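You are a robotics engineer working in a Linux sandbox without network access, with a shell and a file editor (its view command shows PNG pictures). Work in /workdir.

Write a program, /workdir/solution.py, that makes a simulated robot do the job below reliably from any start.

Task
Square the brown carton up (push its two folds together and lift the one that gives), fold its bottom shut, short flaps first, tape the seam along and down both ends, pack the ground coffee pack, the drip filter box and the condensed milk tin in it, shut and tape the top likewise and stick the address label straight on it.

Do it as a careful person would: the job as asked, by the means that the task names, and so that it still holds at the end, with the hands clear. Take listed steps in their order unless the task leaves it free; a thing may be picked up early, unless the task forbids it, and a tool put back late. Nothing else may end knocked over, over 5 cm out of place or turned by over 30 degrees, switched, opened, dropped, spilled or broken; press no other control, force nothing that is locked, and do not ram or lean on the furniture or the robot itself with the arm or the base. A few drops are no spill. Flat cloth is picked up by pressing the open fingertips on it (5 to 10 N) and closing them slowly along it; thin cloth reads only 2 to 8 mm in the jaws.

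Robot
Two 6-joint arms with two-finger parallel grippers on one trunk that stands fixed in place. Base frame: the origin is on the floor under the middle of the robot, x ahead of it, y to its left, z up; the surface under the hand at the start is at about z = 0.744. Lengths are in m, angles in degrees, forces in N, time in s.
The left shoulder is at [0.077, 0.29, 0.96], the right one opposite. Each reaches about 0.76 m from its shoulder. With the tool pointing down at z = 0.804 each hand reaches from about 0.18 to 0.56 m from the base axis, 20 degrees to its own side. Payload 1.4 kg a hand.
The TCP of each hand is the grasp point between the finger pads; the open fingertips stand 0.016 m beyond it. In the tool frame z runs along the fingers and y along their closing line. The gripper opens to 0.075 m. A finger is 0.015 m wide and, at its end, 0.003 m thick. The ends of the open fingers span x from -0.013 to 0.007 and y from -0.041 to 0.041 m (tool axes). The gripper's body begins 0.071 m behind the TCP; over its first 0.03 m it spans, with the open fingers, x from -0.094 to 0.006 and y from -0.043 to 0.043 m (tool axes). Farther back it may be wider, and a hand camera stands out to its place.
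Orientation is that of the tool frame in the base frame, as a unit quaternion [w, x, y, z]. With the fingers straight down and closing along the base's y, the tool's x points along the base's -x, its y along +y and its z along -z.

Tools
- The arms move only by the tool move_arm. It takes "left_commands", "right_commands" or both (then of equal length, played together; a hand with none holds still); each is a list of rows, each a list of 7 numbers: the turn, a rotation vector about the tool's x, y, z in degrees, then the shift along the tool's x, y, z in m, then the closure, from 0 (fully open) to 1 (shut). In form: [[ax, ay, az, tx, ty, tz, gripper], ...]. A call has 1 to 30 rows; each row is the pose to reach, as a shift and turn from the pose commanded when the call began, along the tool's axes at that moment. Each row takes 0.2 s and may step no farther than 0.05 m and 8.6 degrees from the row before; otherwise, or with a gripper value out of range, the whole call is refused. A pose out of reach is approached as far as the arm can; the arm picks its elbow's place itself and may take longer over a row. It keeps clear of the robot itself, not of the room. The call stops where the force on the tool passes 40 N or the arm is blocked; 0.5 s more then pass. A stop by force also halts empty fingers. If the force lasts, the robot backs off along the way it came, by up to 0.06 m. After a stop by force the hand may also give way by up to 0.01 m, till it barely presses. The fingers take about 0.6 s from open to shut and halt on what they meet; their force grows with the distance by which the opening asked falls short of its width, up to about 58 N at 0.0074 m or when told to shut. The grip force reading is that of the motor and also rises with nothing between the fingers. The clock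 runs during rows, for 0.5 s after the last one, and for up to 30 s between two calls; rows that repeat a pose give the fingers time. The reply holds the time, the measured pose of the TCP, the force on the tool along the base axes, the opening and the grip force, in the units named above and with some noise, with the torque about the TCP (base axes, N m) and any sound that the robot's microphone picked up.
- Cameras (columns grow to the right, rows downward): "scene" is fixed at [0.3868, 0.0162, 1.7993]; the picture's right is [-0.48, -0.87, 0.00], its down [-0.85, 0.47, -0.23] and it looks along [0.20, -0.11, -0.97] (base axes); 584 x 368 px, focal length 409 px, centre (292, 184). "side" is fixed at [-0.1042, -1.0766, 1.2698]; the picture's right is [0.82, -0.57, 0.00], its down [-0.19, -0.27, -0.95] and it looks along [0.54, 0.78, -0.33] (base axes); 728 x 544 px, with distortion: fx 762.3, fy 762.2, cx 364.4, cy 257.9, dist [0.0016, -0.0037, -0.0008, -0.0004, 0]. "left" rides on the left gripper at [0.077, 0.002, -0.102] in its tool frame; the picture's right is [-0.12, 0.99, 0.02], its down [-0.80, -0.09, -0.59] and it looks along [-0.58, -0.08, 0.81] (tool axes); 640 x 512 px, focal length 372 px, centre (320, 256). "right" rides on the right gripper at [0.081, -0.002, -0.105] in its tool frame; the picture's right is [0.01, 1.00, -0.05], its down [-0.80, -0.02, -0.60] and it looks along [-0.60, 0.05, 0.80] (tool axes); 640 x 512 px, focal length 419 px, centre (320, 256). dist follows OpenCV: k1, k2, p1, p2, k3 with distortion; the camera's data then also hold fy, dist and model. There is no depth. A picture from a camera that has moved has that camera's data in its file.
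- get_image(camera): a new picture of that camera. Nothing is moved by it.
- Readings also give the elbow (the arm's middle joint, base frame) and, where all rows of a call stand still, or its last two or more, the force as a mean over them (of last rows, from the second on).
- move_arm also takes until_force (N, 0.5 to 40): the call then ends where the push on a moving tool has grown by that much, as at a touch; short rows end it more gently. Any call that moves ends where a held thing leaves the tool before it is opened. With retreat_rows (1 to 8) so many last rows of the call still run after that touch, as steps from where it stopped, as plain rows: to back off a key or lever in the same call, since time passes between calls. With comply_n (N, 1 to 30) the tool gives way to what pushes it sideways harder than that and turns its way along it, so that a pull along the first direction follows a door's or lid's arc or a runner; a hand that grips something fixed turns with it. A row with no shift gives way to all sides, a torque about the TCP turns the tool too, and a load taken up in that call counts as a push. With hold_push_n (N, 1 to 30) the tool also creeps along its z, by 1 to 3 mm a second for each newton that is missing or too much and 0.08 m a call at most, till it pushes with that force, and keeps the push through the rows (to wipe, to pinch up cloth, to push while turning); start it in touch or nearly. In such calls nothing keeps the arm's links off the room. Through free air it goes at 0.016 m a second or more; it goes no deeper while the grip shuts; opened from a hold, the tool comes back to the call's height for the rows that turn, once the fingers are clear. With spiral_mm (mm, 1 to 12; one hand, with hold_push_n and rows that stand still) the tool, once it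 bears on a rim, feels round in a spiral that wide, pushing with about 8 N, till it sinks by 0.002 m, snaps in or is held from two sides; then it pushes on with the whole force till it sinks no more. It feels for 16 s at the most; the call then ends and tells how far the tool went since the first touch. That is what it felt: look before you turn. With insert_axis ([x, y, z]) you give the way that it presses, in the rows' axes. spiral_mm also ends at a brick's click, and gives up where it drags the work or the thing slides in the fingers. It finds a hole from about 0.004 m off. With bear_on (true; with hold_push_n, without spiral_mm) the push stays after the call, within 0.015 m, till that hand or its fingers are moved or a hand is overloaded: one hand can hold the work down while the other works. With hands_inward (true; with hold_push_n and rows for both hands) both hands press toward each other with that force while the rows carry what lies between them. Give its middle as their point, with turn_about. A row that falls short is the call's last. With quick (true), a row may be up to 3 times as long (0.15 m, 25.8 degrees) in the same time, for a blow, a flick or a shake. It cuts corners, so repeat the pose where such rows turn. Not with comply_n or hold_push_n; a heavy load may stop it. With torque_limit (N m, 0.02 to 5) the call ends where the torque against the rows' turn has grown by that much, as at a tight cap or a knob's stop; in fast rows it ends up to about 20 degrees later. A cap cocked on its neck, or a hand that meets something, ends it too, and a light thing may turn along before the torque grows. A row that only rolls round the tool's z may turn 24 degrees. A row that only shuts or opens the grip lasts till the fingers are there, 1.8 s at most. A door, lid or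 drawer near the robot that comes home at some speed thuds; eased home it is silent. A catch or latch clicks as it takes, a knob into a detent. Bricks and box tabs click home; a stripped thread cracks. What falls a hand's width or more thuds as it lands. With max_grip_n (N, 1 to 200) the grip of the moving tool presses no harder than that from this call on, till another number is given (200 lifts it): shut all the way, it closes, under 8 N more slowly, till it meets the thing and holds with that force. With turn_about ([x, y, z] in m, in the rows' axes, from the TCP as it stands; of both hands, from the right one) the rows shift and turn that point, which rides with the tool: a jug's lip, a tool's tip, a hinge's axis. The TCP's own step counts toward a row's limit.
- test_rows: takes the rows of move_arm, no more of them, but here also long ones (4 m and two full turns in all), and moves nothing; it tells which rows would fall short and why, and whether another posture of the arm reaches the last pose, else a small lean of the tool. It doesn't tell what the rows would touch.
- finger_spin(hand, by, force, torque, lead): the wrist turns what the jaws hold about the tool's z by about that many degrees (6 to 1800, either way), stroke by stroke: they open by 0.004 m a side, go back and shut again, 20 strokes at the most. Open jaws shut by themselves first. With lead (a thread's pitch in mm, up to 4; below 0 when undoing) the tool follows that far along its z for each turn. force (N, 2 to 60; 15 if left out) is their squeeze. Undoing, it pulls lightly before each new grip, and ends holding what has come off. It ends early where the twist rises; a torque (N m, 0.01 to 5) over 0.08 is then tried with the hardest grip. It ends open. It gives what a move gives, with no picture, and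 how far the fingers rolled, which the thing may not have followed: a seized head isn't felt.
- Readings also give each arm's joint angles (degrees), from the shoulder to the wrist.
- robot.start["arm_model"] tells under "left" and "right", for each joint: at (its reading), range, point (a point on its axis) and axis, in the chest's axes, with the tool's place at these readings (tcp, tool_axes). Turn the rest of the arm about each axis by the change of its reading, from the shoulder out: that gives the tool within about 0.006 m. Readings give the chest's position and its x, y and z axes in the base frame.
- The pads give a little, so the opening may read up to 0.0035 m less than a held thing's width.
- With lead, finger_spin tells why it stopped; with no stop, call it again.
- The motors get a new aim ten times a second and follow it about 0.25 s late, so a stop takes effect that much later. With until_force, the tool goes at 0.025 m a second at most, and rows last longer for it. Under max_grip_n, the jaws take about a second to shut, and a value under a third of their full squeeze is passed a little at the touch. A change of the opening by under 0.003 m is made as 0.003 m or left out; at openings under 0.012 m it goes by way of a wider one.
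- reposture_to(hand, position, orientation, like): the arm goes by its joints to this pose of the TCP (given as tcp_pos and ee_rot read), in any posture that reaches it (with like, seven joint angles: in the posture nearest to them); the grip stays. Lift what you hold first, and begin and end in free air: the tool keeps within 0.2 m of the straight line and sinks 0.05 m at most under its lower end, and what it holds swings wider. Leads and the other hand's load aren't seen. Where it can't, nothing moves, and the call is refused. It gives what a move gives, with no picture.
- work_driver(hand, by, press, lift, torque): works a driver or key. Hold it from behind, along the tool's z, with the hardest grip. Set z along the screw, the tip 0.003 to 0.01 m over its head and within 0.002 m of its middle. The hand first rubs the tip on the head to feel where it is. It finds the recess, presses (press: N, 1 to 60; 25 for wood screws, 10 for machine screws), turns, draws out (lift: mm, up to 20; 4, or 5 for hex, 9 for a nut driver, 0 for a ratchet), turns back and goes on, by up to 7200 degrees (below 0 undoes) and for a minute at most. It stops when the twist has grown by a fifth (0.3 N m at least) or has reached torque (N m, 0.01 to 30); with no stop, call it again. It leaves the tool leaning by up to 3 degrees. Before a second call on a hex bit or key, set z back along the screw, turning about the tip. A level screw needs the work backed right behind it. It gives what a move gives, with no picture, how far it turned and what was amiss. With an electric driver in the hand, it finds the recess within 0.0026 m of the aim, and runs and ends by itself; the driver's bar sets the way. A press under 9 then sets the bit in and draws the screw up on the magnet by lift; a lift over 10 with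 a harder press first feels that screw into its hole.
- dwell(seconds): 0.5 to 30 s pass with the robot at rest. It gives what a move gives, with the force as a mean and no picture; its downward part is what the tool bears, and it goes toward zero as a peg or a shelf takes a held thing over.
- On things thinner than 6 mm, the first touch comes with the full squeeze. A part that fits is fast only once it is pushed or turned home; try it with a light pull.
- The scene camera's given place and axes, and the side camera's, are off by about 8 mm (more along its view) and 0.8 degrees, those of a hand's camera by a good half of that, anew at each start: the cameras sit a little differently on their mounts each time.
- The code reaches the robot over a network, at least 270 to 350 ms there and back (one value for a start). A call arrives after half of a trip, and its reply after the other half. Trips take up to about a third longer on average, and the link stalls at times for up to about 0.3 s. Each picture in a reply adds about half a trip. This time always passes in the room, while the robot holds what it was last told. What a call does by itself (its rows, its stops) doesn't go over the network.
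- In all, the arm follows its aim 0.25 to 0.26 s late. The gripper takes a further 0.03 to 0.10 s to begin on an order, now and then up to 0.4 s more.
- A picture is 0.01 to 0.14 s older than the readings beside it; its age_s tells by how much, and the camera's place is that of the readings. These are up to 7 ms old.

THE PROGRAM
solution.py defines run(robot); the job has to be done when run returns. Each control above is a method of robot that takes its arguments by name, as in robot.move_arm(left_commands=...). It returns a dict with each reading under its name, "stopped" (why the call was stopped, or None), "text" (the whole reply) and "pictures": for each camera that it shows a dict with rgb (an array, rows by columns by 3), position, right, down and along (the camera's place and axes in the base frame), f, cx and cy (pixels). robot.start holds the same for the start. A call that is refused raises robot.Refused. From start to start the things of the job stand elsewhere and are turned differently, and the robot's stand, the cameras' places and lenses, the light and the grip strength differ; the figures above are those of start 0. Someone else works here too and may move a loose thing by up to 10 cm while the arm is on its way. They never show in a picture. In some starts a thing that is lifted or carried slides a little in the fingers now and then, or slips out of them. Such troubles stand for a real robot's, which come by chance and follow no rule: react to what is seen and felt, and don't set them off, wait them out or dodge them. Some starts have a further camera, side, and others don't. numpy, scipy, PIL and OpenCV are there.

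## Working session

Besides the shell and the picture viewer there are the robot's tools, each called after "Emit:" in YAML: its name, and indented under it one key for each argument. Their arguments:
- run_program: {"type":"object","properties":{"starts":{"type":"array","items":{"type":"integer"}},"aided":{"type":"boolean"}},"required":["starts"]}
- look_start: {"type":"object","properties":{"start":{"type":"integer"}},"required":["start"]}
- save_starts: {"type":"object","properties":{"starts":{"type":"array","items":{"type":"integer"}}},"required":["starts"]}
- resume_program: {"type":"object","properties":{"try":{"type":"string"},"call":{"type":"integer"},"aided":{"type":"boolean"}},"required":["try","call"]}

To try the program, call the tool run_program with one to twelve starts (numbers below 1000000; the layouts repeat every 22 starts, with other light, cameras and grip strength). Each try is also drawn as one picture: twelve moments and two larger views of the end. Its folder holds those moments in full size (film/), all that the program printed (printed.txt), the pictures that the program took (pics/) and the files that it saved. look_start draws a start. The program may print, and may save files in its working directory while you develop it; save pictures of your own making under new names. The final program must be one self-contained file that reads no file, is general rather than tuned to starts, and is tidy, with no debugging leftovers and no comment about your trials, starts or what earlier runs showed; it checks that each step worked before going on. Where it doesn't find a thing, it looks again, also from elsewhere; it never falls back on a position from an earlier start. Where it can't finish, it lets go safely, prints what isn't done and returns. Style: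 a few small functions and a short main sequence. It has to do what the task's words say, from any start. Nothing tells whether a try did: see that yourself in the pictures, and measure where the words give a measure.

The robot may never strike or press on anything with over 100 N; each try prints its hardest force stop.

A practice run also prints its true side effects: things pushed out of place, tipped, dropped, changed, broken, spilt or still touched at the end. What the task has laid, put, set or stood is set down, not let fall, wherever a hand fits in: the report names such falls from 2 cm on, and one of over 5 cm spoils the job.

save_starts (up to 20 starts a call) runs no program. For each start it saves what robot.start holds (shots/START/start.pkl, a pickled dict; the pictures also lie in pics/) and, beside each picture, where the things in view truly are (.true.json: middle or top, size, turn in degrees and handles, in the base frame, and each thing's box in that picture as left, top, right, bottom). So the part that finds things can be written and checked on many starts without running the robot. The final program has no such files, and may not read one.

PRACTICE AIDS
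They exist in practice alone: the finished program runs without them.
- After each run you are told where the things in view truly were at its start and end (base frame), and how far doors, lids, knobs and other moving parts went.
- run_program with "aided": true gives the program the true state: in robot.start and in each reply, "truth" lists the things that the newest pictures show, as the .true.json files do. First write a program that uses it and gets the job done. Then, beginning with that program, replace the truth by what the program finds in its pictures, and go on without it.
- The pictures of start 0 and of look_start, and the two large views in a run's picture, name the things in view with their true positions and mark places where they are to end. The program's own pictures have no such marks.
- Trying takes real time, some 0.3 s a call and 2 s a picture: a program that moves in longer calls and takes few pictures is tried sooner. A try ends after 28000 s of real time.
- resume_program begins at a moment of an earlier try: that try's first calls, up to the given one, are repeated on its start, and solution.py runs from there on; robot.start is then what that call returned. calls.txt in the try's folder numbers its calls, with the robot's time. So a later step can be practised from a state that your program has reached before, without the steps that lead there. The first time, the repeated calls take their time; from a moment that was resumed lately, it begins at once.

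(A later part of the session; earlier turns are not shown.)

```bash
cd /workdir && cat src/a_geometry.py src/b_arm.py src/e_things.py src/f_cell.py
```

```text
"""Erects a flat carton, tapes its bottom, packs it, tapes its top and labels it."""
from collections import namedtuple
from contextlib import contextmanager, suppress
from itertools import cycle

import cv2
import numpy as np
from scipy import ndimage
from scipy.optimize import least_squares, minimize
from scipy.spatial.transform import Rotation

# ---------------------------------------------------------------- geometry

X, Y, Z = np.eye(3)
DOWN = np.diag([-1.0, 1.0, -1.0])


class Failed(Exception):
    """A step could not be done."""


class Stopped(Failed):
    """A move or a grip did not go as planned; the step may be tried again."""


def expect(condition, trouble):
    if not condition:
        raise Stopped(trouble)


def unit(v):
    return np.asarray(v, float) / np.linalg.norm(v)


def turn(vector):
    """Rotation matrix of a rotation vector in degrees."""
    return cv2.Rodrigues(np.radians(np.asarray(vector, float)))[0]


def turn_of(matrix):
    """Rotation vector, in degrees, of a rotation matrix."""
    return Rotation.from_matrix(matrix).as_rotvec(degrees=True)


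def heading(v):
    return np.degrees(np.arctan2(v[1], v[0]))


def wrap(angle, period=360):
    return (angle + period / 2) % period - period / 2


def axes(z, x):
    """Orientation with the given z axis and its x axis as near to x as can be."""
    z = unit(z)
    x = unit(x - z * (z @ x))
    return np.stack([x, np.cross(z, x), z], 1)


class Pose:
    """A rigid placement; `@` chains placements, a call maps points."""

    def __init__(self, p=(0, 0, 0), R=np.eye(3)):
        self.p, self.R = np.array(p, float), np.array(R, float)

    def __matmul__(self, other):
        return Pose(self(other.p), self.R @ other.R)

    def __call__(self, points):
        return np.asarray(points, float) @ self.R.T + self.p

    def __add__(self, shift):
        return Pose(self.p + shift, self.R)

    def __sub__(self, shift):
        return Pose(self.p - shift, self.R)

    def inverse(self):
        return Pose(-self.p @ self.R, self.R.T)

    def toward(self, other, share):
        return Pose(self.p + share * (other.p - self.p), self.R @ turn(share * turn_of(self.R.T @ other.R)))

    def distance(self, other):
        """Metres and degrees between two poses."""
        return np.linalg.norm(other.p - self.p), np.linalg.norm(turn_of(self.R.T @ other.R))

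    def nudged(self, x):
        """Shifted by x[:3] millimetres and turned by x[3:] degrees along its own axes."""
        return self @ Pose(x[:3] / 1000, turn(x[3:6]))


def level(x, y, z, yaw):
    return Pose((x, y, z), turn(yaw * Z))


def placing(local, point, R):
    """The pose with orientation R that puts its own point `local` on `point`."""
    return Pose(point - R @ local, R)


def box_corners(x, y, z):
    return np.array([(a, b, c) for a in x for b in y for c in z], float)


def filled(corners, count):
    """Points along all lines between these corners."""
    return np.linspace(corners[:, None], corners, count).reshape(-1, 3)


# ---------------------------------------------------------------- arms

JOINT_LOW = np.array([-148, -88, 27, -88, 2, -118])
JOINT_HIGH = np.array([173, 118, 175, 88, 178, 118])
UPPER_ARM, FOREARM, WRIST = 0.264, np.array([0.245, 0, 0.06]), 0.074
HAND = np.array([0.044, 0, 0.1663])
STIFFNESS = np.array([160, 220, 190, 17, 15, 10])
FRICTION = np.array([0.08, 0.2, 0.2, 0.6, 0.8, 0.85])
OPENING, TIP = 0.075, 0.016
OPEN, SHUT = 0.0, 1.0


class Arm:
    """One arm. Poses are true ones: `error` maps them to and from what the motors read."""

    load = (0.0, np.zeros(3))  # weight of what is held, and its place in the tool's frame
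    origin = None  # where it took what it holds
    busy = False  # whether it holds the carton
    wanted = lead = np.zeros(6)  # the last joint angles asked for, and how far they were led against friction

    def __init__(self, robot, side):
        self.robot, self.side = robot, side
        self.sign = 1 if side == "right" else -1
        self.shoulder = np.array([0.06, -0.3 * self.sign, 0.96])
        self.error = np.zeros(17)  # joint offsets 6, sag 2, shift 3, camera mount 6
        self.note(robot.start)
        self.command = self.aim = self.reading
        self.home = self.joints(self.reading)
        self.grip = OPEN
        self.mount = self.reading.inverse() @ Picture(robot.start["pictures"][side]).pose

    def note(self, reply):
        w, *xyz = reply[self.side + "_ee_rot"]
        self.reading = Pose(reply[self.side + "_tcp_pos"], Rotation.from_quat([*xyz, w]).as_matrix())
        self.force = np.array(reply[self.side + "_wrist_force"])
        self.posture = reply.get(self.side + "_joint angles")
        self.gap = reply[self.side + "_finger_gap"]

    def chain(self, q):
        """Tool pose, joint places and joint axes at joint angles q."""
        s = self.sign
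        R = turn(s * q[0] * Z)
        across, shoulder = R[:, 1], self.shoulder + 0.02 * R[:, 0]
        R = R @ turn(q[1] * Y)
        elbow = shoulder + UPPER_ARM * R[:, 2]
        R = R @ turn((q[2] - 90) * Y)
        pitch = elbow + R @ FOREARM
        R = R @ turn(q[3] * Y)
        wrist, yaw_axis = pitch + WRIST * R[:, 0], -s * R[:, 2]
        R = R @ turn(s * (90 - q[4]) * Z) @ turn(s * q[5] * X) @ turn(90 * Y)
        return (Pose(wrist + R @ HAND, R), np.array([self.shoulder, shoulder, elbow, pitch, wrist, wrist]),
                np.array([s * Z, across, across, across, yaw_axis, s * R[:, 2]]))

    def joints(self, pose):
        """Joint angles for a tool pose; beyond reach they leave their ranges."""
        wrist = pose(-HAND) - self.shoulder
        swing = heading(wrist)
        M = turn(-swing * Z) @ pose.R @ turn(-90 * Y)
        pitch = np.arctan2(-M[2, 0], M[0, 0])
        out, up = np.hypot(*wrist[:2]) - 0.02 - WRIST * np.cos(pitch), wrist[2] + WRIST * np.sin(pitch)
        fore = np.linalg.norm(FOREARM)
        cosine = (out ** 2 + up ** 2 - UPPER_ARM ** 2 - fore ** 2) / (2 * UPPER_ARM * fore)
        bend = np.arccos(np.clip(cosine, -1, 1)) - max(cosine - 1, 0)
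        lean = np.arctan2(out, up) - np.arctan2(fore * np.sin(bend), UPPER_ARM + fore * np.cos(bend))
        elbow = bend + np.arctan2(FOREARM[2], FOREARM[0])
        return np.degrees([np.radians(self.sign * swing), lean, elbow, pitch + np.pi / 2 - lean - elbow,
                           np.pi / 2 - self.sign * np.arcsin(np.clip(M[1, 0], -1, 1)),
                           self.sign * np.arctan2(-M[1, 2], M[1, 1])])

    def true_pose(self, q):
        """Where the tool is when the motors read q."""
        pose, places, directions = self.chain(q)
        centres = np.array([(places[1] + places[2]) / 2, (places[2] + places[3]) / 2,
                            places[4] - 0.05 * self.sign * directions[4], places[4] + 0.066 * pose.R[:, 2]])
        borne = np.triu(np.ones((4, 4))) * [14.4, 9.6, 4.6, 8.8]
        levers = borne @ centres - borne.sum(1)[:, None] * places[1:5]
        torques = levers[:, 0] * directions[1:5, 1] - levers[:, 1] * directions[1:5, 0]
        bent = q + self.error[:6] + np.r_[0, self.error[6:8].repeat(2) * torques, 0]
        shift = self.error[8:11] / 1000
        jacobian = np.r_[np.cross(directions, pose.p - places).T, directions.T]
        effort = np.degrees(np.linalg.norm(np.linalg.solve(jacobian + 1e-9 * np.eye(6), np.r_[shift, 0, 0, 0])))
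        return self.chain(bent)[0] + shift * (14 / max(effort, 14)) ** 2

    def solve(self, pose):
        """Motor angles that bring the tool to a true pose; beyond reach, its place counts more than its turn."""
        def misfit(q):
            reached = self.true_pose(q)
            return np.r_[1000 * (reached(TIP * Z) - pose(TIP * Z)), turn_of(pose.R.T @ reached.R) / 2]

        wanted = self.joints(pose)
        q = wanted.clip(JOINT_LOW, JOINT_HIGH)
        for _ in range(4):
            q = np.clip(q + wanted - self.joints(self.true_pose(q)), JOINT_LOW, JOINT_HIGH)
        if np.abs(misfit(q)).max() > 0.7:
            q = least_squares(misfit, q, bounds=(JOINT_LOW, JOINT_HIGH), method="dogbox", max_nfev=8).x
        return q

    def margin(self, *poses):
        """Degrees left, over these poses, to the nearest joint limit."""
        q = np.array([self.joints(pose - self.error[8:11] / 1000) for pose in poses]) - self.error[:6]
        return min((q - JOINT_LOW).min(), (JOINT_HIGH - q).min())

    def eased(self, pose):
        """The pose, leant away from the shoulder as far as is needed to reach it."""
        hinge = np.cross(unit((pose.p - self.shoulder) * [1, 1, 0]), Z)
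        return max((Pose(pose.p, turn(lean * hinge) @ pose.R) for lean in range(0, 50, 3)),
                   key=lambda leant: min(self.margin(leant), 6))

    @property
    def pose(self):
        return self.true_pose(self.joints(self.reading))

    def swing(self, q, count=5):
        """Poses along a straight line in joint space from the present aim to q."""
        start = self.joints(self.command)
        return [self.true_pose(start + (q - start) * (k + 1) / count) for k in range(count)]

    def facing(self, point):
        """Joint angles, with the hand drawn back, at which its camera sees a point."""
        off = point - self.shoulder
        slope = np.degrees(np.arctan2(np.hypot(*off[:2]) - 0.05, 0.21 - off[2]))
        swing = np.clip(self.sign * heading(off), -70 if self.sign > 0 else 2, 45)
        return np.array([swing, -32, 106, np.clip(126 - slope, 55, 84), 90, 0])

    def camera_pose(self, picture):
        """True pose of the hand camera that took this picture."""
        q = self.joints(picture.told @ self.mount.inverse())
        return (self.true_pose(q) @ self.mount).nudged(self.error[11:])

    def look(self):
        picture = Picture(self.robot.get_image(camera=self.side)["pictures"][self.side])
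        picture.pose = self.camera_pose(picture)
        return picture

    def go(self, *steps, **options):
        move({self: steps}, **options)

    def fly(self, pose, *steps, **options):
        fly({self: (pose, *steps)}, **options)

    def jaws(self, closure, **options):
        """Shuts or opens the fingers and waits till they have come to rest."""
        self.go(closure, closure, **options)
        for _ in range(4):
            before = self.gap
            if abs(before - OPENING * (1 - closure)) < 0.004:
                break
            self.go(closure)
            if abs(self.gap - before) < 0.0015:
                break

    def bend(self, q, force, point):
        """Degrees that the soft joints have to be led by to press with a force at a point of the tool."""
        pose, places, directions = self.chain(q)
        return np.degrees(np.cross(directions, pose(point) - places) @ force / STIFFNESS)

    def pressing(self, pose, force, point=TIP * Z):
        """The aim that presses with this force when the tool is held at `pose`."""
        q = self.solve(pose)
        return self.true_pose(q + self.bend(q, force, point))

    def order(self, pose):
        """The pose to command next for a true one, the load and the joints' friction allowed for."""
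        q = self.solve(pose)
        self.wanted, self.lead = q, np.clip(self.lead + 2 * (q - self.wanted), -FRICTION, FRICTION)
        weight, point = self.load
        return self.chain(np.clip(q + self.lead + self.bend(q, weight * Z, point), JOINT_LOW, JOINT_HIGH))[0]

    def resync(self):
        """In free air: makes the robot's commanded pose agree with ours again after stops have shifted it."""
        off = self.joints(self.reading) - self.wanted
        if (np.abs(off) > 0.5 + 1.3 * FRICTION + 0.1 * self.load[0]).any():
            *xyz, w = Rotation.from_matrix(self.command.R).as_quat().tolist()
            with suppress(self.robot.Refused):
                self.note(self.robot.reposture_to(hand=self.side, position=self.command.p.tolist(),
                                                  orientation=[w, *xyz], like=self.posture))

    def settle(self, pose):
        """Goes to a pose in free air and returns the shift that makes up for the joints falling short of it."""
        shift = np.zeros(3)
        for _ in range(3):
            self.go(pose + shift, self.grip)
            short = pose.p - self.pose.p
            if not 0.002 < np.linalg.norm(short) < 0.02:
                break
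            shift += 0.7 * short
        return shift


def plan_rows(ways, speed, spin):
    """Splits the arms' steps (poses, or closures of the grip) into rows of equal number."""
    now = {arm: (arm.aim, arm.grip) for arm in ways}
    rows = []
    for index in range(max(map(len, ways.values()))):
        goal, count = dict(now), 1
        for arm, steps in ways.items():
            step = steps[index] if index < len(steps) else now[arm][0]
            if isinstance(step, Pose):
                goal[arm] = (step, now[arm][1])
                metres, degrees = now[arm][0].distance(step)
                count = max(count, int(np.ceil(max(metres / speed, degrees / spin) / 0.2 - 1e-6)))
            else:
                goal[arm] = (now[arm][0], step)
        rows += [{arm: (now[arm][0].toward(goal[arm][0], (k + 1) / count), goal[arm][1]) for arm in ways}
                 for k in range(count)]
        now = goal
    return rows


def move(ways, speed=0.18, spin=36, **options):
    """Moves arms through their steps together."""
    rows = plan_rows(ways, speed, spin)
    for first in range(0, len(rows), 30):
        batch, commands, ends = rows[first:first + 30], {}, {}
        for arm in ways:
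            commands[arm.side + "_commands"], ends[arm] = [], arm.command
            for row in batch:
                wanted = arm.order(row[arm][0])
                metres, degrees = ends[arm].distance(wanted)
                ends[arm] = ends[arm].toward(wanted, 1 / max(1, metres / 0.049, degrees / 8.4))
                step = arm.command.inverse() @ ends[arm]
                commands[arm.side + "_commands"].append(np.r_[turn_of(step.R), step.p, row[arm][1]].tolist())
        reply = arm.robot.move_arm(**commands, **options)
        short = "out of reach" in reply["text"]
        for arm in arm.pair:
            arm.note(reply)
            if arm in ways:
                arm.command, (arm.aim, arm.grip) = ends[arm], batch[-1][arm]
            if reply["stopped"] or short and arm in ways:
                arm.command, arm.aim = arm.reading, arm.pose
            if arm in ways and "left the tool" in reply["text"]:
                arm.origin, arm.load = None, Arm.load
        expect(not reply["stopped"] and not short, reply["stopped"] or "a pose was out of reach")


def fly(ways, **options):
    """Like move, but each arm goes to its first pose, in free air, by the shortest way of its joints."""
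    move({arm: [*arm.swing(arm.solve(steps[0]))[:-1], *steps] for arm, steps in ways.items()}, **options)
    for arm in ways:
        arm.resync()


# ---------------------------------------------------------------- things and the room between them

class Thing:
    """A box, or an upright cylinder, about the origin of its pose."""

    def __init__(self, pose, size, is_round=False):
        self.pose, self.half, self.is_round = pose, np.array(size) / 2, is_round

    def at(self, frame):
        return Thing(frame @ self.pose, 2 * self.half, self.is_round)

    def corners(self):
        return self.pose(box_corners(*np.outer(self.half, (-1, 1))))

    def foot(self):
        """Points all over its underside."""
        x, y = (np.linspace(-half, half, int(half / 0.016) + 2) for half in self.half[:2])
        return self.pose(np.stack(np.meshgrid(x, y, -self.half[2]), -1).reshape(-1, 3))

    def distances(self, points):
        off = np.abs(self.pose.inverse()(points))
        if self.is_round:
            off = np.linalg.norm(off[..., :2], axis=-1, keepdims=True) * X + off * Z
        return np.linalg.norm(np.maximum(off - self.half, 0), axis=-1)


def clearance(points, things, each=False):
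    distances = np.min([thing.distances(points) for thing in things], 0)
    return distances if each else distances.min()


FLAP, LONG, SHORT = 0.076, 0.179, 0.105  # a flap; the height of the carton's opening with its other end open, and shut
# Besides looks: the grip in N, the hand's place along the carton, its lean (about the carton's x and y),
# and the height over the table below which its wrist or camera would meet the flaps.
Goods = namedtuple("Goods", "colour size grip place lean lowest")
GOODS = {"ground coffee pack": Goods("brown", (0.115, 0.054, 0.046), 15, 0.005, (18, 0, 0), 0.04),
         "drip filter box": Goods("yellow", (0.059, 0.059, 0.066), 10, -0.062, (-13, 2, 0), 0.076),
         "condensed milk tin": Goods("blue", (0.057, 0.057, 0.06), 25, 0.012, (-13, -4, 0), 0.066)}
TRUNK = Thing(Pose((0, 0, 0.88)), (0.3, 0.84, 0.06))
WALL = Thing(Pose((0.2, 0.25, 0.5)), (2, 0.5, 2))
GUN = Thing(Pose((-0.141, 0.05, 0)), (0.307, 0.125, 0.058))
FEEDER = Thing(Pose((0, 0.014, -0.0375)), (0.12, 0.142, 0.075))
LEAFLET = Thing(Pose((0.067, 0, 0.132), turn(27 * Y)), (0.03, 0.45, 0.33))
FLAT = Thing(Pose((0.0755, 0, 0.0065)), (0.373, 0.254, 0.013))
HAND_POINTS = np.concatenate([filled(part, 7) for part in hand_solids(Pose(), OPENING)])
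HAND_POINTS = HAND_POINTS[np.unique(HAND_POINTS // 0.012, axis=0, return_index=True)[1]]


# ---------------------------------------------------------------- the workplace

MAP_STEP = 0.006
PARK = {"left": np.array([2, -35, 100, 80, 90, 0.0]), "right": np.array([-20, -35, 100, 80, 90, 0.0])}


class Cell:
    """The robot and what it knows of its workplace."""

    def __init__(self, robot):
        self.robot = robot
        self.arms = self.left, self.right = Arm(robot, "left"), Arm(robot, "right")
        self.left.pair = self.right.pair = self.arms
        self.scene_error = np.zeros(6)
        self.table = 0.74
        self.carton = None
        self.tones = {}  # by camera
        self.things = {}  # what stands on the table, by name
        self.fixtures = [TRUNK]  # what the arms themselves have to keep clear of
        self.edge = self.free = None  # the table's front edge, and the distance to what else lies on it
        self.missed = Pose()  # where a close look last failed to show a thing
        self.stations = {}  # where the carton and the gun are to be, by step
        self.slant = {"front": 0, "back": 0}  # how far the long flaps lean in when let go

    @property
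    def idle(self):
        return [arm for arm in self.arms if not arm.busy]

    def park(self, *arms):
        move({arm: arm.swing(PARK[arm.side]) for arm in arms or self.arms})
        for arm in arms or self.arms:
            arm.resync()

    def look(self, arm=None):
        """A picture from an arm's camera, or else from the scene camera, with the arms masked."""
        if arm:
            picture = arm.look()
            solids = arm_solids(arm)[:3] + arm_solids(self.left if arm is self.right else self.right)
        else:
            picture = Picture(self.robot.get_image(camera="scene")["pictures"]["scene"])
            picture.pose = picture.told.nudged(self.scene_error)
            solids = arm_solids(self.left) + arm_solids(self.right)
        picture.hidden = picture.cover([*solids, TRUNK.corners()], 3)
        picture.shades -= self.tones.get(arm, 0)
        return picture

    def survey(self, point):
        """Pictures of a place from the scene camera and from the idle hands, drawn back."""
        move({arm: [*arm.swing(arm.facing(point)), OPEN] for arm in self.idle})
        return [self.look(arm) for arm in (None, *self.idle)]

    def room(self, points):
        """How far points are from the loose things that are no part of the job."""
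        cells = np.moveaxis((points - ground_grid(0, 1)[0, 0])[..., :2] / MAP_STEP, -1, 0)
        return ndimage.map_coordinates(self.free, cells, order=1)

    def inboard(self, points):
        """How far points are inside the table's front edge."""
        return self.edge.inverse()(points)[..., 0]

    def obstacles(self, *but):
        return self.fixtures + [thing for name, thing in self.things.items() if name not in but]


@contextmanager
def holding(arm):
    """Meanwhile the arm is left where it is, on the carton."""
    arm.busy = True
    try:
        yield
    finally:
        arm.busy = False


def calibrate(cell):
    """Finds the flat carton and, with it as a target, the errors of the arms and cameras."""
    cell.park()
    scene = cell.look()
    carton = find_flat(scene, cell.table)
    scene_matches = match_flat(scene, carton, (6, 4, 3), (15, 1))
    views, tips = {}, {}
    for arm in cell.arms:
        pictures = []
        for q in [arm.facing(carton.p), *viewpoints(arm, carton, 9), arm.facing(carton.p + 0.2 * arm.sign * -Y)]:
            with suppress(Stopped):
                arm.go(*arm.swing(q), OPEN, OPEN)
            pictures.append(cell.look(arm))
        cell.park(arm)
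        tips[arm] = find_fingertips(arm, pictures)
        for picture in pictures:
            picture.hidden = cv2.dilate(picture.hidden, np.ones((31, 31)))
        matched = [(picture, match_flat(picture, carton, (70, 45, 25, 12, 6, 4, 3), (20, 4))) for picture in pictures]
        views[arm] = [view for view in matched if len(view[1][0]) > 45]
        if len(views[arm]) < 4:
            raise Failed("the hand cameras did not make out the carton")
    cell.carton, cell.scene_error = fit_errors(cell.arms, views, tips, (scene, scene_matches), carton)
    cell.table = cell.carton.p[2]
    cell.tones = {arm: tone_of([picture for picture, _ in views[arm]], cell.carton) for arm in cell.arms}
    cell.tones[None] = tone_of([scene], cell.carton)
    cell.things["carton"] = FLAT.at(cell.carton)


def front_edge(pictures, middle):
    """The line, as a pose with x inward, along which the dark floor gives way to the lighter, bluer table."""
    tabletops = [np.where((np.abs(picture.shades[..., 0]) > 0.25) | (picture.hidden > 0), np.nan,
                          picture.shades[..., 2].clip(-0.6, 0.2) - 2 * picture.shades[..., 0]) for picture in pictures]
    grid, best = np.mgrid[-0.36:-0.05:0.005, -0.6:0.6:0.01, 0:1].T[0], (-np.inf,)
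    for yaw in range(-60, 61):
        frame = level(*middle, yaw)
        views = np.concatenate([picture.sample(top, frame(grid)) for picture, top in zip(pictures, tabletops)])
        steps = np.nansum((views[:, 4:] - views[:, :-4]).clip(-0.3, 0.3), 0)
        best = max(best, (steps.max(), yaw, grid[0, steps.argmax() + 3, 0]))
    return level(*middle, best[1]) @ Pose(best[2] * X)


def side_wall(pictures, edge):
    """The wall at the table's left end, where the table gives way to a warmer grey."""
    grid = np.mgrid[0.02:0.5:0.01, 0.46:0.86:0.01, 0:1].T[0]
    warmth = np.nanmedian(np.hstack([picture.sample(np.where(picture.hidden, np.nan, picture.shades[..., 0]), edge(grid))
                                     for picture in pictures]), 1)
    return WALL.at(edge @ Pose(grid[np.nan_to_num(warmth[4:] - warmth[:-4]).argmax() + 1, 0, 1] * Y))


def map_table(cell):
    """Finds the table's front edge, the wall, the leaflet and the loose things that have to be kept clear of."""
    grid = ground_grid(cell.table, MAP_STEP)
    pictures = cell.survey(np.array([0.35, -0.6, cell.table])) + cell.survey(np.array([0.45, 0.13, cell.table]))[1:]
    views = [picture.sample(np.where(picture.hidden[..., None], np.nan, picture.shades), grid) for picture in pictures]
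    warm, lime, _ = np.where(np.isnan(views[0]), views[2], views[0]).transpose(2, 0, 1)
    coloured = (grid[..., 1] < -0.4) & ((warm > 0.6) & (lime > 0.12) | (warm < -0.22))
    cell.free = ndimage.distance_transform_edt(~ndimage.binary_opening(coloured, np.ones((4, 4)))) * MAP_STEP
    cell.edge = front_edge(pictures, cell.carton(FLAT_MIDDLE * X))
    cell.fixtures = [TRUNK, side_wall(pictures, cell.edge)]
    leaflet, _, quality = match(pictures, leaflet_shape, [[cell.edge @ place for place in places((0.3, 0.55, 0.05), (-0.4, 0.4, 0.05), 0, (0, 1))]])
    SEEN("leaflet", leaflet @ Pose(0.0965 * X), (), quality)
    if quality > 0.2:
        cell.fixtures.append(LEAFLET.at(leaflet))
```

```bash
cd /workdir && cat src/g_seeing.py src/h_handling.py
```

```text
# ---------------------------------------------------------------- finding things

# Lowest and highest shades: warmth against the table's, greenness and lightness against the card's.
COLOURS = {"card": ((0.3, -0.09, -1.6), (1.2, 0.11, 0.8)),
           "yellow": ((0.5, 0.09, -1.2), (9, 9, 9)),
           "brown": ((0.17, -0.25, -9), (1.2, -0.03, 9)),
           "red": ((0.45, -9, -9), (9, -0.24, 9)),
           "blue": ((-9, -9, -1.9), (-0.17, 9, 0)),
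           "metal": ((0.07, -0.12, -1.0), (0.36, 0.06, 9)),
           "dark": ((-0.4, -9, -9), (0.25, 9, -0.4)),
           "paper": ((0.04, -0.15, 0.13), (0.4, 0.1, 9)),
           "white": ((-0.1, -0.15, 0.2), (0.33, 0.08, 9))}
SOFTNESS = np.float32([0.1, 0.03, 0.12])


def likeness(picture, colour):
    """From 1 on this colour to -1 on grey; about 0 on other colours and behind the arms."""
    if colour == "tin":
        return np.maximum(likeness(picture, "blue"), likeness(picture, "metal"))
    low, high = np.float32(COLOURS[colour])
    like = (np.minimum(picture.shades - low, high - picture.shades) / SOFTNESS).min(2)
    like = np.clip(like, np.where(picture.shades[..., 0] > 0.35, -0.25, -1), 1)
    if colour == "card":
        like = np.maximum(like, 1.5 * ndimage.binary_fill_holes(ndimage.binary_closing(like > 0, iterations=3)) - 1)
    return cv2.morphologyEx(np.float32(like), cv2.MORPH_CLOSE, np.ones((3, 3))) * (1 - picture.hidden)


def running_sum(image):
    return np.pad(image, 1).cumsum(1)


def sum_within(sums, pixels):
    """Sum of an image, given by its running sums, over the convex hull of these pixels."""
    a = cv2.convexHull(np.float32(pixels))[:, 0]
    b = np.roll(a, 1, 0)
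    top, bottom = np.clip([a[:, 1].min(), a[:, 1].max()], -1, len(sums))
    rows = top + (bottom - top) * np.arange(0.5, 60)[:, None] / 60
    share = (rows - a[:, 1]) / (b[:, 1] - a[:, 1] + 1e-6)
    columns = a[:, 0] + share * (b[:, 0] - a[:, 0])
    beside = 1e9 * (np.abs(share - 0.5) > 0.5) * (1 + np.abs(columns))
    ends = np.c_[(columns + beside).min(1), (columns - beside).max(1)]
    values = ndimage.map_coordinates(sums, [rows.repeat(2, 1) + 1, np.clip(ends + 0.5, 0, 9999)], order=1, mode="nearest")
    return (values[:, 1] - values[:, 0]).mean() * (bottom - top)


def match(pictures, shape, guesses, form=(), leeway=()):
    """Slides a shape over the table, from the best of each group of guesses, till it covers most of its colours.

    `shape(*form)` lists convex parts as (colour, corners, weight). Returns pose, form and quality (1 at best).
    """
    sums = [{colour: running_sum(likeness(picture, colour)) for colour, _, _ in shape(*form)} for picture in pictures]

    def area(guess, pose, form, sums=sums):
        parts = [(colour, pose(corners), weight, guess(corners.mean(0))) for colour, corners, weight in shape(*form)]
        return sum(weight * sum_within(table[colour], picture.project(corners))
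                   * ((middle - picture.pose.p) @ picture.pose.R[:, 2] / picture.f) ** 2
                   for picture, table in zip(pictures, sums) for colour, corners, weight, middle in parts)

    def refine(guess):
        def varied(x):
            return Pose(guess.p + np.r_[x[:2], 0] / 100, turn(6 * x[2] * Z) @ guess.R), form + x[3:] * leeway

        x = np.zeros(3 + len(form))
        for step in (1.5, -0.4):
            fit = minimize(lambda x: sum(x[3:] ** 2 + (x[3:] / 2) ** 8) - 1e4 * area(guess, *varied(x)), x, method="Nelder-Mead", options=dict(
                initial_simplex=np.r_[[x], x + step * np.eye(len(x))], xatol=0.03, fatol=0.05))
            x = fit.x
        return fit.fun, *varied(x)

    starts = [max(group, key=lambda guess: area(guess, guess, form)) for group in guesses]
    _, pose, form = min(map(refine, starts), key=lambda entry: entry[0])
    seen = [dict.fromkeys(sums[0], running_sum(1.0 - picture.hidden)) for picture in pictures]
    return pose, form, area(pose, pose, form) / (area(pose, pose, form, seen) + 5e-4)


def spots(pictures, colour, z, mark, allowed, yaws):
    """Level poses at height z that have their point `mark` where most of a colour shows."""
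    grid = ground_grid(z + mark[2], MAP_STEP)
    votes = sum(np.nan_to_num(picture.sample(likeness(picture, colour).clip(0), grid)) for picture in pictures)
    votes = np.where(allowed(grid), ndimage.gaussian_filter(votes, 0.017 / MAP_STEP), -9)
    peaks = (votes == ndimage.maximum_filter(votes, 9)) & (votes >= min(votes.max(), 0.4 * votes.max()))
    return [[level(*place, yaw) @ Pose(-mark) for yaw in yaws] for place in grid[peaks][np.argsort(-votes[peaks])[:4]]]


HUB = np.array([-0.105, 0.059, 0.027])
RING = np.array([turn(angle * Z) @ X for angle in range(0, 360, 20)])


def goods_shape(colour):
    """Shape of a box of one colour, or of the blue tin, standing on its frame's origin."""
    def box(length, width, height):
        return [(colour, box_corners((-0.5, 0.5), (-0.5, 0.5), (0, 1)) * [length, width, height], 1)]

    def tin(length, _, height):
        lid = RING * length / 2 + height * Z
        return [("tin", np.r_[lid, lid * [1, 1, 0]], 1), (colour, np.r_[lid, lid * [1, 1, 0.25]], 0.5), (colour, lid, -0.5)]

    return tin if colour == "blue" else box


def gun_shape():
    """The tape gun's frame lies in its roller: x from the handle to the nose, y to the side of the roll."""
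    return [("red", RING * 0.036 + HUB, 1),
            ("red", box_corners((-0.294, -0.175), (0.021, 0.043), (-0.015, 0.015)), 1)]


def label_shape():
    """The white label on its dark feeder."""
    label = box_corners((-0.038, 0.038), (-0.057, 0.057), (0,))
    return [("white", label, 1), ("dark", label, -0.4),
            ("dark", np.r_[label, box_corners((-0.052, 0.052), (-0.03, 0.08), (-0.07, -0.005))], 0.4)]


def leaflet_shape():
    """The leaning sheet, and the bare table before it."""
    return [("paper", np.array([(x, y, z) for x, z in ((0, 0), end) for y in (-0.21, 0.21)]), weight)
            for end, weight in (((0.134, 0.265), 1), ((-0.06, 0), -1))]


def flat_shape(_=0.0):
    return [("card", box_corners((-0.109, 0.26), (-0.125, 0.125), (0.003, 0.011)), 1)]


def carton_shape(depth, front=0, back=0):
    """Shape, by its skew, of the carton that reaches `depth` under its opening and whose long flaps lean in."""
    rims = [(side * (0.077 - FLAP * np.sin(np.radians(angle))), FLAP * np.cos(np.radians(angle)))
            for side, angle in ((-1, front), (1, back))]
    corners = np.r_[box_corners((-0.112, 0.112), (-0.077, 0.077), (-depth, 0.002)), [(x, *rim) for x in (-0.11, 0.11) for rim in rims]]
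    play = 4 if depth == LONG and not back else 1.2
    return lambda skew=0.0: [("card", (corners + 0.075 * Y) @ [X, turn(-play * (1.5 + skew) * Z) @ Y, Z] - 0.075 * Y, 1)]


def on_table(cell, points):
    """Whether points lie over the table, and neither at nor behind the leaflet."""
    before = points[..., None, :] - np.arange(0, 0.3, 0.05)[:, None] * cell.edge.R[:, 0]
    return (cell.inboard(points) > 0) & (clearance(before, cell.fixtures, each=True).min(-1) > 0.03)


def seek(cell, name, place, finder):
    """Surveys a place, and then from other postures, till the finder makes the thing out."""
    for shift in ((0, 0, 0), (0.1, 0.15, 0), (-0.1, -0.15, 0), (0, 0.3, 0), (0, -0.3, 0)):
        found = finder(cell.survey(np.add(place, shift)))
        if found:
            return found
    raise Failed(f"the {name} was not found")


def find_goods(cell, name):
    """Finds one of the goods on the table and notes it down."""
    colour, size = GOODS[name].colour, GOODS[name].size
    others = cell.obstacles(*GOODS)

    def allowed(grid):
        return ((np.hypot(grid[..., 0] - 0.42, grid[..., 1]) < 0.5) & (cell.room(grid) > 0.02) & on_table(cell, grid)
                & (clearance(grid - 0.025 * Z, others, each=True) > 0.012))

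    def finder(pictures):
        guesses = spots(pictures, colour, cell.table, 0.03 * Z, allowed, range(0, 180, 20))
        pose, form, quality = match(pictures, goods_shape(colour), guesses, size, 0.008)
        SEEN(name, pose, form, quality)
        return quality > 0.17 and Thing(pose + form[2] / 2 * Z, form[[0, 0, 2]] if colour == "blue" else form, colour == "blue")

    place = cell.things[name].pose.p if name in cell.things else (0.45, 0.13, cell.table)
    cell.things[name] = seek(cell, name, place, finder)
    return cell.things[name]


def find_gun(cell):
    def finder(pictures):
        guesses = spots(pictures, "red", cell.table + 0.029, HUB, lambda grid: grid[..., 1] < 0.1, range(0, 360, 10))
        pose, _, quality = match(pictures, gun_shape, guesses)
        SEEN("red tape gun", pose @ Pose((-0.141, 0.05, 0)), (), quality)
        return quality > 0.45 and pose

    gun = seek(cell, "tape gun", cell.things["gun"].pose.p if "gun" in cell.things else (0.42, -0.48, cell.table), finder)
    cell.things["gun"] = GUN.at(gun)
    return gun


def find_label(cell):
    """The label on its feeder; its y axis points away from the free end."""
    def finder(pictures):
        guesses = spots(pictures, "white", cell.table + 0.075, 0 * Z,
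                        lambda grid: on_table(cell, grid) & (grid[..., 1] < 0.4), range(-170, 0, 20))
        pose, _, quality = match(pictures, label_shape, guesses)
        SEEN("address label", pose, (), quality)
        return quality > 0.45 and pose

    label = seek(cell, "label", cell.things["feeder"].pose.p if "feeder" in cell.things else (0.6, 0.1, cell.table), finder)
    cell.things["feeder"] = FEEDER.at(label)
    return label


def without_gun(cell, pictures):
    """The pictures with the gun's tape, which looks like card, masked."""
    gun = cell.things["gun"].pose @ GUN.pose.inverse()
    roll = (RING[:, None] * 0.058 + [HUB, HUB * [1, 1, -1]]).reshape(-1, 3)
    for picture in pictures:
        picture.hidden |= picture.cover([gun(roll), gun(box_corners((-0.06, 0.02), (-0.015, 0.05), (-0.025, 0.025)))])
    return pictures


def find_carton(cell, shape, *guesses, least=0.68):
    """Looks for the carton in one shape, where it was or else near the guesses; notes its pose if it is there."""
    guesses = [[Pose(guess.p + shift, turn(yaw * Z) @ guess.R) for yaw in (-20, 0, 20)
                for shift in box_corners((-0.07, 0, 0.07), (-0.07, 0, 0.07), (0,))] for guess in guesses or [cell.carton]]
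    pose, skew, quality = match(without_gun(cell, cell.survey(cell.carton.p)), shape, guesses, (0.0,), 1.0)
    SEEN("carton", pose, skew, quality)
    if quality > least:
        corners = shape()[0][1]
        cell.carton, cell.things["carton"] = pose, Thing(pose @ Pose((corners.min(0) + corners.max(0)) / 2), np.ptp(corners, axis=0))
    return quality > least


def locate_carton(cell, shape, *guesses):
    expect(find_carton(cell, shape, *guesses, least=0.45), "the carton does not look as it should")


def expect_unmoved(cell, shape):
    """Checks that the scene camera still shows the carton where it was found."""
    pose, _, quality = match(without_gun(cell, [cell.look()]), shape, [[cell.carton]])
    CLOSE(cell.carton, pose, quality)
    expect(pose.distance(cell.carton)[0] < 0.022, "the carton has been moved")


# ---------------------------------------------------------------- picking and placing

HOVER = Pose(-0.045 * Z)


def best_of(candidates, *merits):
    """The candidate whose lowest merit is highest, and that merit; cheap merits come first."""
    best, highest = None, -np.inf
    for lowest, candidate in sorted(((merits[0](entry), entry) for entry in candidates), key=lambda pair: -pair[0]):
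        for merit in merits[1:]:
            if lowest > highest:
                lowest = min(lowest, merit(candidate))
        if lowest > highest:
            best, highest = candidate, lowest
    return best, highest


def places(xs, ys, z, yaws):
    return [level(x, y, z, yaw) for x in np.arange(*xs) for y in np.arange(*ys) for yaw in range(*yaws)]


def reach_merit(cell, arm, *poses):
    """Above 0 where the arm can take these poses, clear of the trunk and the leaflet; 1 with room to spare."""
    reach = arm.margin(*poses) / 12 - 0.2
    if reach < 0:
        return reach
    return min(reach, clearance(np.concatenate([arm_beads(arm, pose) for pose in poses]), cell.fixtures) / 0.02 - 1.6, 1)


def grip_merit(cell, arm, pose, obstacles):
    """Above 0 where the open hand can come down to this pose; 1 where it has room and reach to spare."""
    reach = reach_merit(cell, arm, pose, pose @ HOVER)
    return reach if reach < 0 else min(reach, clearance(pose(HAND_POINTS), obstacles) / 0.015 - 0.2)


def pick(cell, arm, name, shape, pose, grip, force):
    """Takes hold of a thing after a last look from close by; returns the thing's pose."""
    arm.fly(arm.eased(pose @ grip + 0.2 * Z), OPEN, arm.eased(pose @ grip @ HOVER + 0.06 * Z))
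    shift = arm.settle(pose @ grip @ HOVER)
    picture = cell.look(arm)
    depth = picture.pose.inverse()(pose.p)[2]
    picture.hidden |= picture.cover([thing.corners() for thing in cell.obstacles(name) if picture.pose.inverse()(thing.pose.p)[2] < depth])
    seen, _, quality = match([picture], shape, [[pose]])
    CLOSE(pose, seen, quality)
    if quality < 0.3 or (seen @ grip).distance(pose @ grip)[0] > 0.02:
        missed, cell.missed, seen = cell.missed, pose, pose
        expect(missed.distance(pose)[0] < 0.01, f"the {name} has been moved")
    elif seen.distance(pose)[1] > 10:
        seen = pose + ((seen @ grip).p - (pose @ grip).p)
    arm.go(seen @ grip @ Pose(-0.04 * Z) + shift, seen @ grip + shift, speed=0.05)
    arm.jaws(SHUT, max_grip_n=force)
    expect(0.012 < arm.gap < 0.07, "the grip missed")
    arm.origin = arm.aim
    return seen


def let_go(arm):
    arm.origin, arm.load = None, Arm.load
    arm.jaws(OPEN)
    arm.go(arm.eased(arm.aim @ HOVER), arm.eased(arm.aim @ HOVER + 0.12 * Z))


def lift(arm, rise):
    arm.go(*[arm.eased(arm.aim + share * rise * Z) for share in (0.2, 0.6, 1)], speed=0.1)


def set_down(arm, pose, over):
    """Carries what the arm holds to a tool pose, passing that high over it."""
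    lift(arm, max(pose.p[2] + over - arm.aim.p[2], 0))
    arm.fly(arm.eased(pose + over * Z), speed=0.13)
    arm.go(arm.eased(pose + 0.025 * Z), speed=0.1)
    arm.go(pose, speed=0.04)
    let_go(arm)


def retreat(cell):
    """Has the idle hands put back what they hold and rise clear."""
    for arm in cell.idle[::-1] * 2:
        with suppress(Stopped):
            if arm.origin:
                set_down(arm, arm.origin, 0.21)
            elif arm.aim.p[2] < cell.table + 0.26:
                if arm is cell.left and cell.slant["front"] > 50:
                    lift(arm, 0.07)  # straight up, or the rising flaps would take the carton along
                let_go(arm)


def insist(step, cell, *args, tries=7):
    """Repeats a step till it tells that it is done, drawing back whenever it is stopped."""
    reason = "it did not work"
    for _ in range(tries):
        try:
            if done := step(cell, *args):
                return done
        except Stopped as stop:
            reason = stop
            NOTE("STOPPED", step.__name__, stop)
            retreat(cell)
    raise Failed(reason)


def top_grips(thing, leans, offsets=(0,)):
    """Ways to hold a thing by its top, in its own frame, for each lean along and across the jaws."""
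    spins = [spin for spin in range(0, 360, 30 if thing.is_round else 90)
             if thing.is_round or thing.half[1 - spin % 180 // 90] < max(0.033, thing.half[:2].min() + 0.002)]
    return [Pose(turn(spin * Z) @ [off, 0, thing.half[2] - 0.007], turn(spin * Z) @ turn(across * X) @ turn(along * Y) @ DOWN)
            for off in offsets for spin in spins for along, across in leans]


def pick_goods(cell, arm, name, grip):
    thing = cell.things[name]
    parts = [(colour, corners - thing.half * Z, weight)
             for colour, corners, weight in goods_shape(GOODS[name].colour)(*2 * thing.half)]
    cell.park(cell.left if arm is cell.right else cell.right)
    pick(cell, arm, name, lambda: parts, thing.pose, grip, GOODS[name].grip)


def plan_shift(cell, name, wish):
    """An arm, its grip and a free place of high `wish` to which it can bring one of the goods."""
    thing, obstacles = cell.things[name], cell.obstacles(name)
    foot = thing.pose.inverse()(thing.foot())

    def merit(place):
        points = place(foot)
        room = min(cell.inboard(points).min() / 0.035 - 0.2, cell.room(points).min() / 0.03 - 1,
                   clearance(points, obstacles) / 0.02 - 0.5)
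        return min(room, wish(place)) if room > 0 else room

    free = places((0.26, 0.7, 0.025), (-0.3, 0.3, 0.025), thing.pose.p[2], (0, 180, 20))
    free = sorted(((merit(place), place) for place in free), key=lambda pair: -pair[0])[:60]
    free += [(merit, place @ level(0, 0, 0, 180)) for merit, place in free]
    leans = [(along, across) for along in (0, 12, -12, 24, -24, 36, -36) for across in (0, 8, -8, 16, -16)]
    best = (0, None, None, None)
    for arm in cell.arms:
        for grip in top_grips(thing, leans, (0, 0.025, -0.025) if thing.half.max() > 0.045 else (0,)):
            upright = grip.R[2, 2] ** 2 * (1 - 2 * abs(grip.R[2, 1])) * (1 - 15 * np.hypot(*grip.p[:2]))
            first = grip_merit(cell, arm, thing.pose @ grip, obstacles)
            for merit, place in free:
                if min(first, merit) * upright > best[0]:
                    merit = min(first, merit, grip_merit(cell, arm, place @ grip, obstacles)) * upright
                    best = max(best, (merit, arm, grip, place), key=lambda entry: entry[0])
    return best[1:]


def shift_goods(cell, name, wish):
    """Tries to move one of the goods to a place of high `wish`; tells whether there was a way to."""
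    arm, grip, place = plan_shift(cell, name, wish)
    if arm:
        pick_goods(cell, arm, name, grip)
        set_down(arm, place @ grip, 0.1)
    return bool(arm)


def gun_grip(way, lean=22):
    """The hand on the gun's handle, its camera toward the nose (1) or away from it (-1)."""
    return Pose((-0.2, 0.032, -0.004), axes(turn(-lean * Y) @ -Z, way * X))


GUN_GRIPS = [gun_grip(way, lean) for lean in (22, 10, 34) for way in (1, -1)]


def carrying_grip(cell, gun, goal):
    """The grip that serves best at two poses of the gun, and its merit."""
    return best_of(GUN_GRIPS, lambda grip: min(grip_merit(cell, cell.right, pose @ grip, cell.obstacles("gun")) for pose in (gun, goal)))


def take_gun(cell, gun, grip):
    """Grips the gun with the right hand; returns the hand's pose in the gun's frame."""
    arm = cell.right
    held = pick(cell, arm, "gun", gun_shape, gun, grip, 200).inverse() @ arm.pose
    held.p[1] = grip.p[1]
    arm.load = (5.6, held.inverse()([-0.1, 0.05, 0]))
    return held


def bring_gun(cell, station):
    """Lays the gun at one of its stations; returns its pose once it is seen to lie there."""
    gun, goal = find_gun(cell), cell.stations[station]
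    metres, degrees = GUN.at(gun).pose.distance(GUN.at(goal).pose)
    if metres < 0.022 and degrees < 10:
        return gun
    set_down(cell.right, goal @ take_gun(cell, gun, carrying_grip(cell, gun, goal)[0]), 0.06)
    return None


def plan_gun_rest(cell, gun, zones):
    """A place out of the zones, if possible its own, at which the gun can be taken for taping."""
    foot, middle = GUN.foot(), GUN.at(gun).pose
    foot = foot[(foot[:, 0] > -0.17) | (np.abs(foot[:, 1] - 0.032) < 0.02)]

    def room(place):
        points = place(foot)
        metres, degrees = middle.distance(GUN.at(place).pose)
        return min(cell.inboard(points).min() / 0.03, cell.room(points).min() / 0.03 - 0.3,
                   clearance(points, zones + cell.fixtures) / 0.04, 1 if place is gun else 0.8 - metres - degrees / 900)

    rests = places((0, 0.62, 0.025), (-0.8, -0.38, 0.025), gun.p[2], (-180, 180, 10))
    return best_of([gun] + [place @ GUN.pose.inverse() for place in rests], room,
                   lambda place: grip_merit(cell, cell.right, place @ GUN_GRIPS[0], cell.fixtures + zones),
                   lambda place: carrying_grip(cell, gun, place)[1])
```

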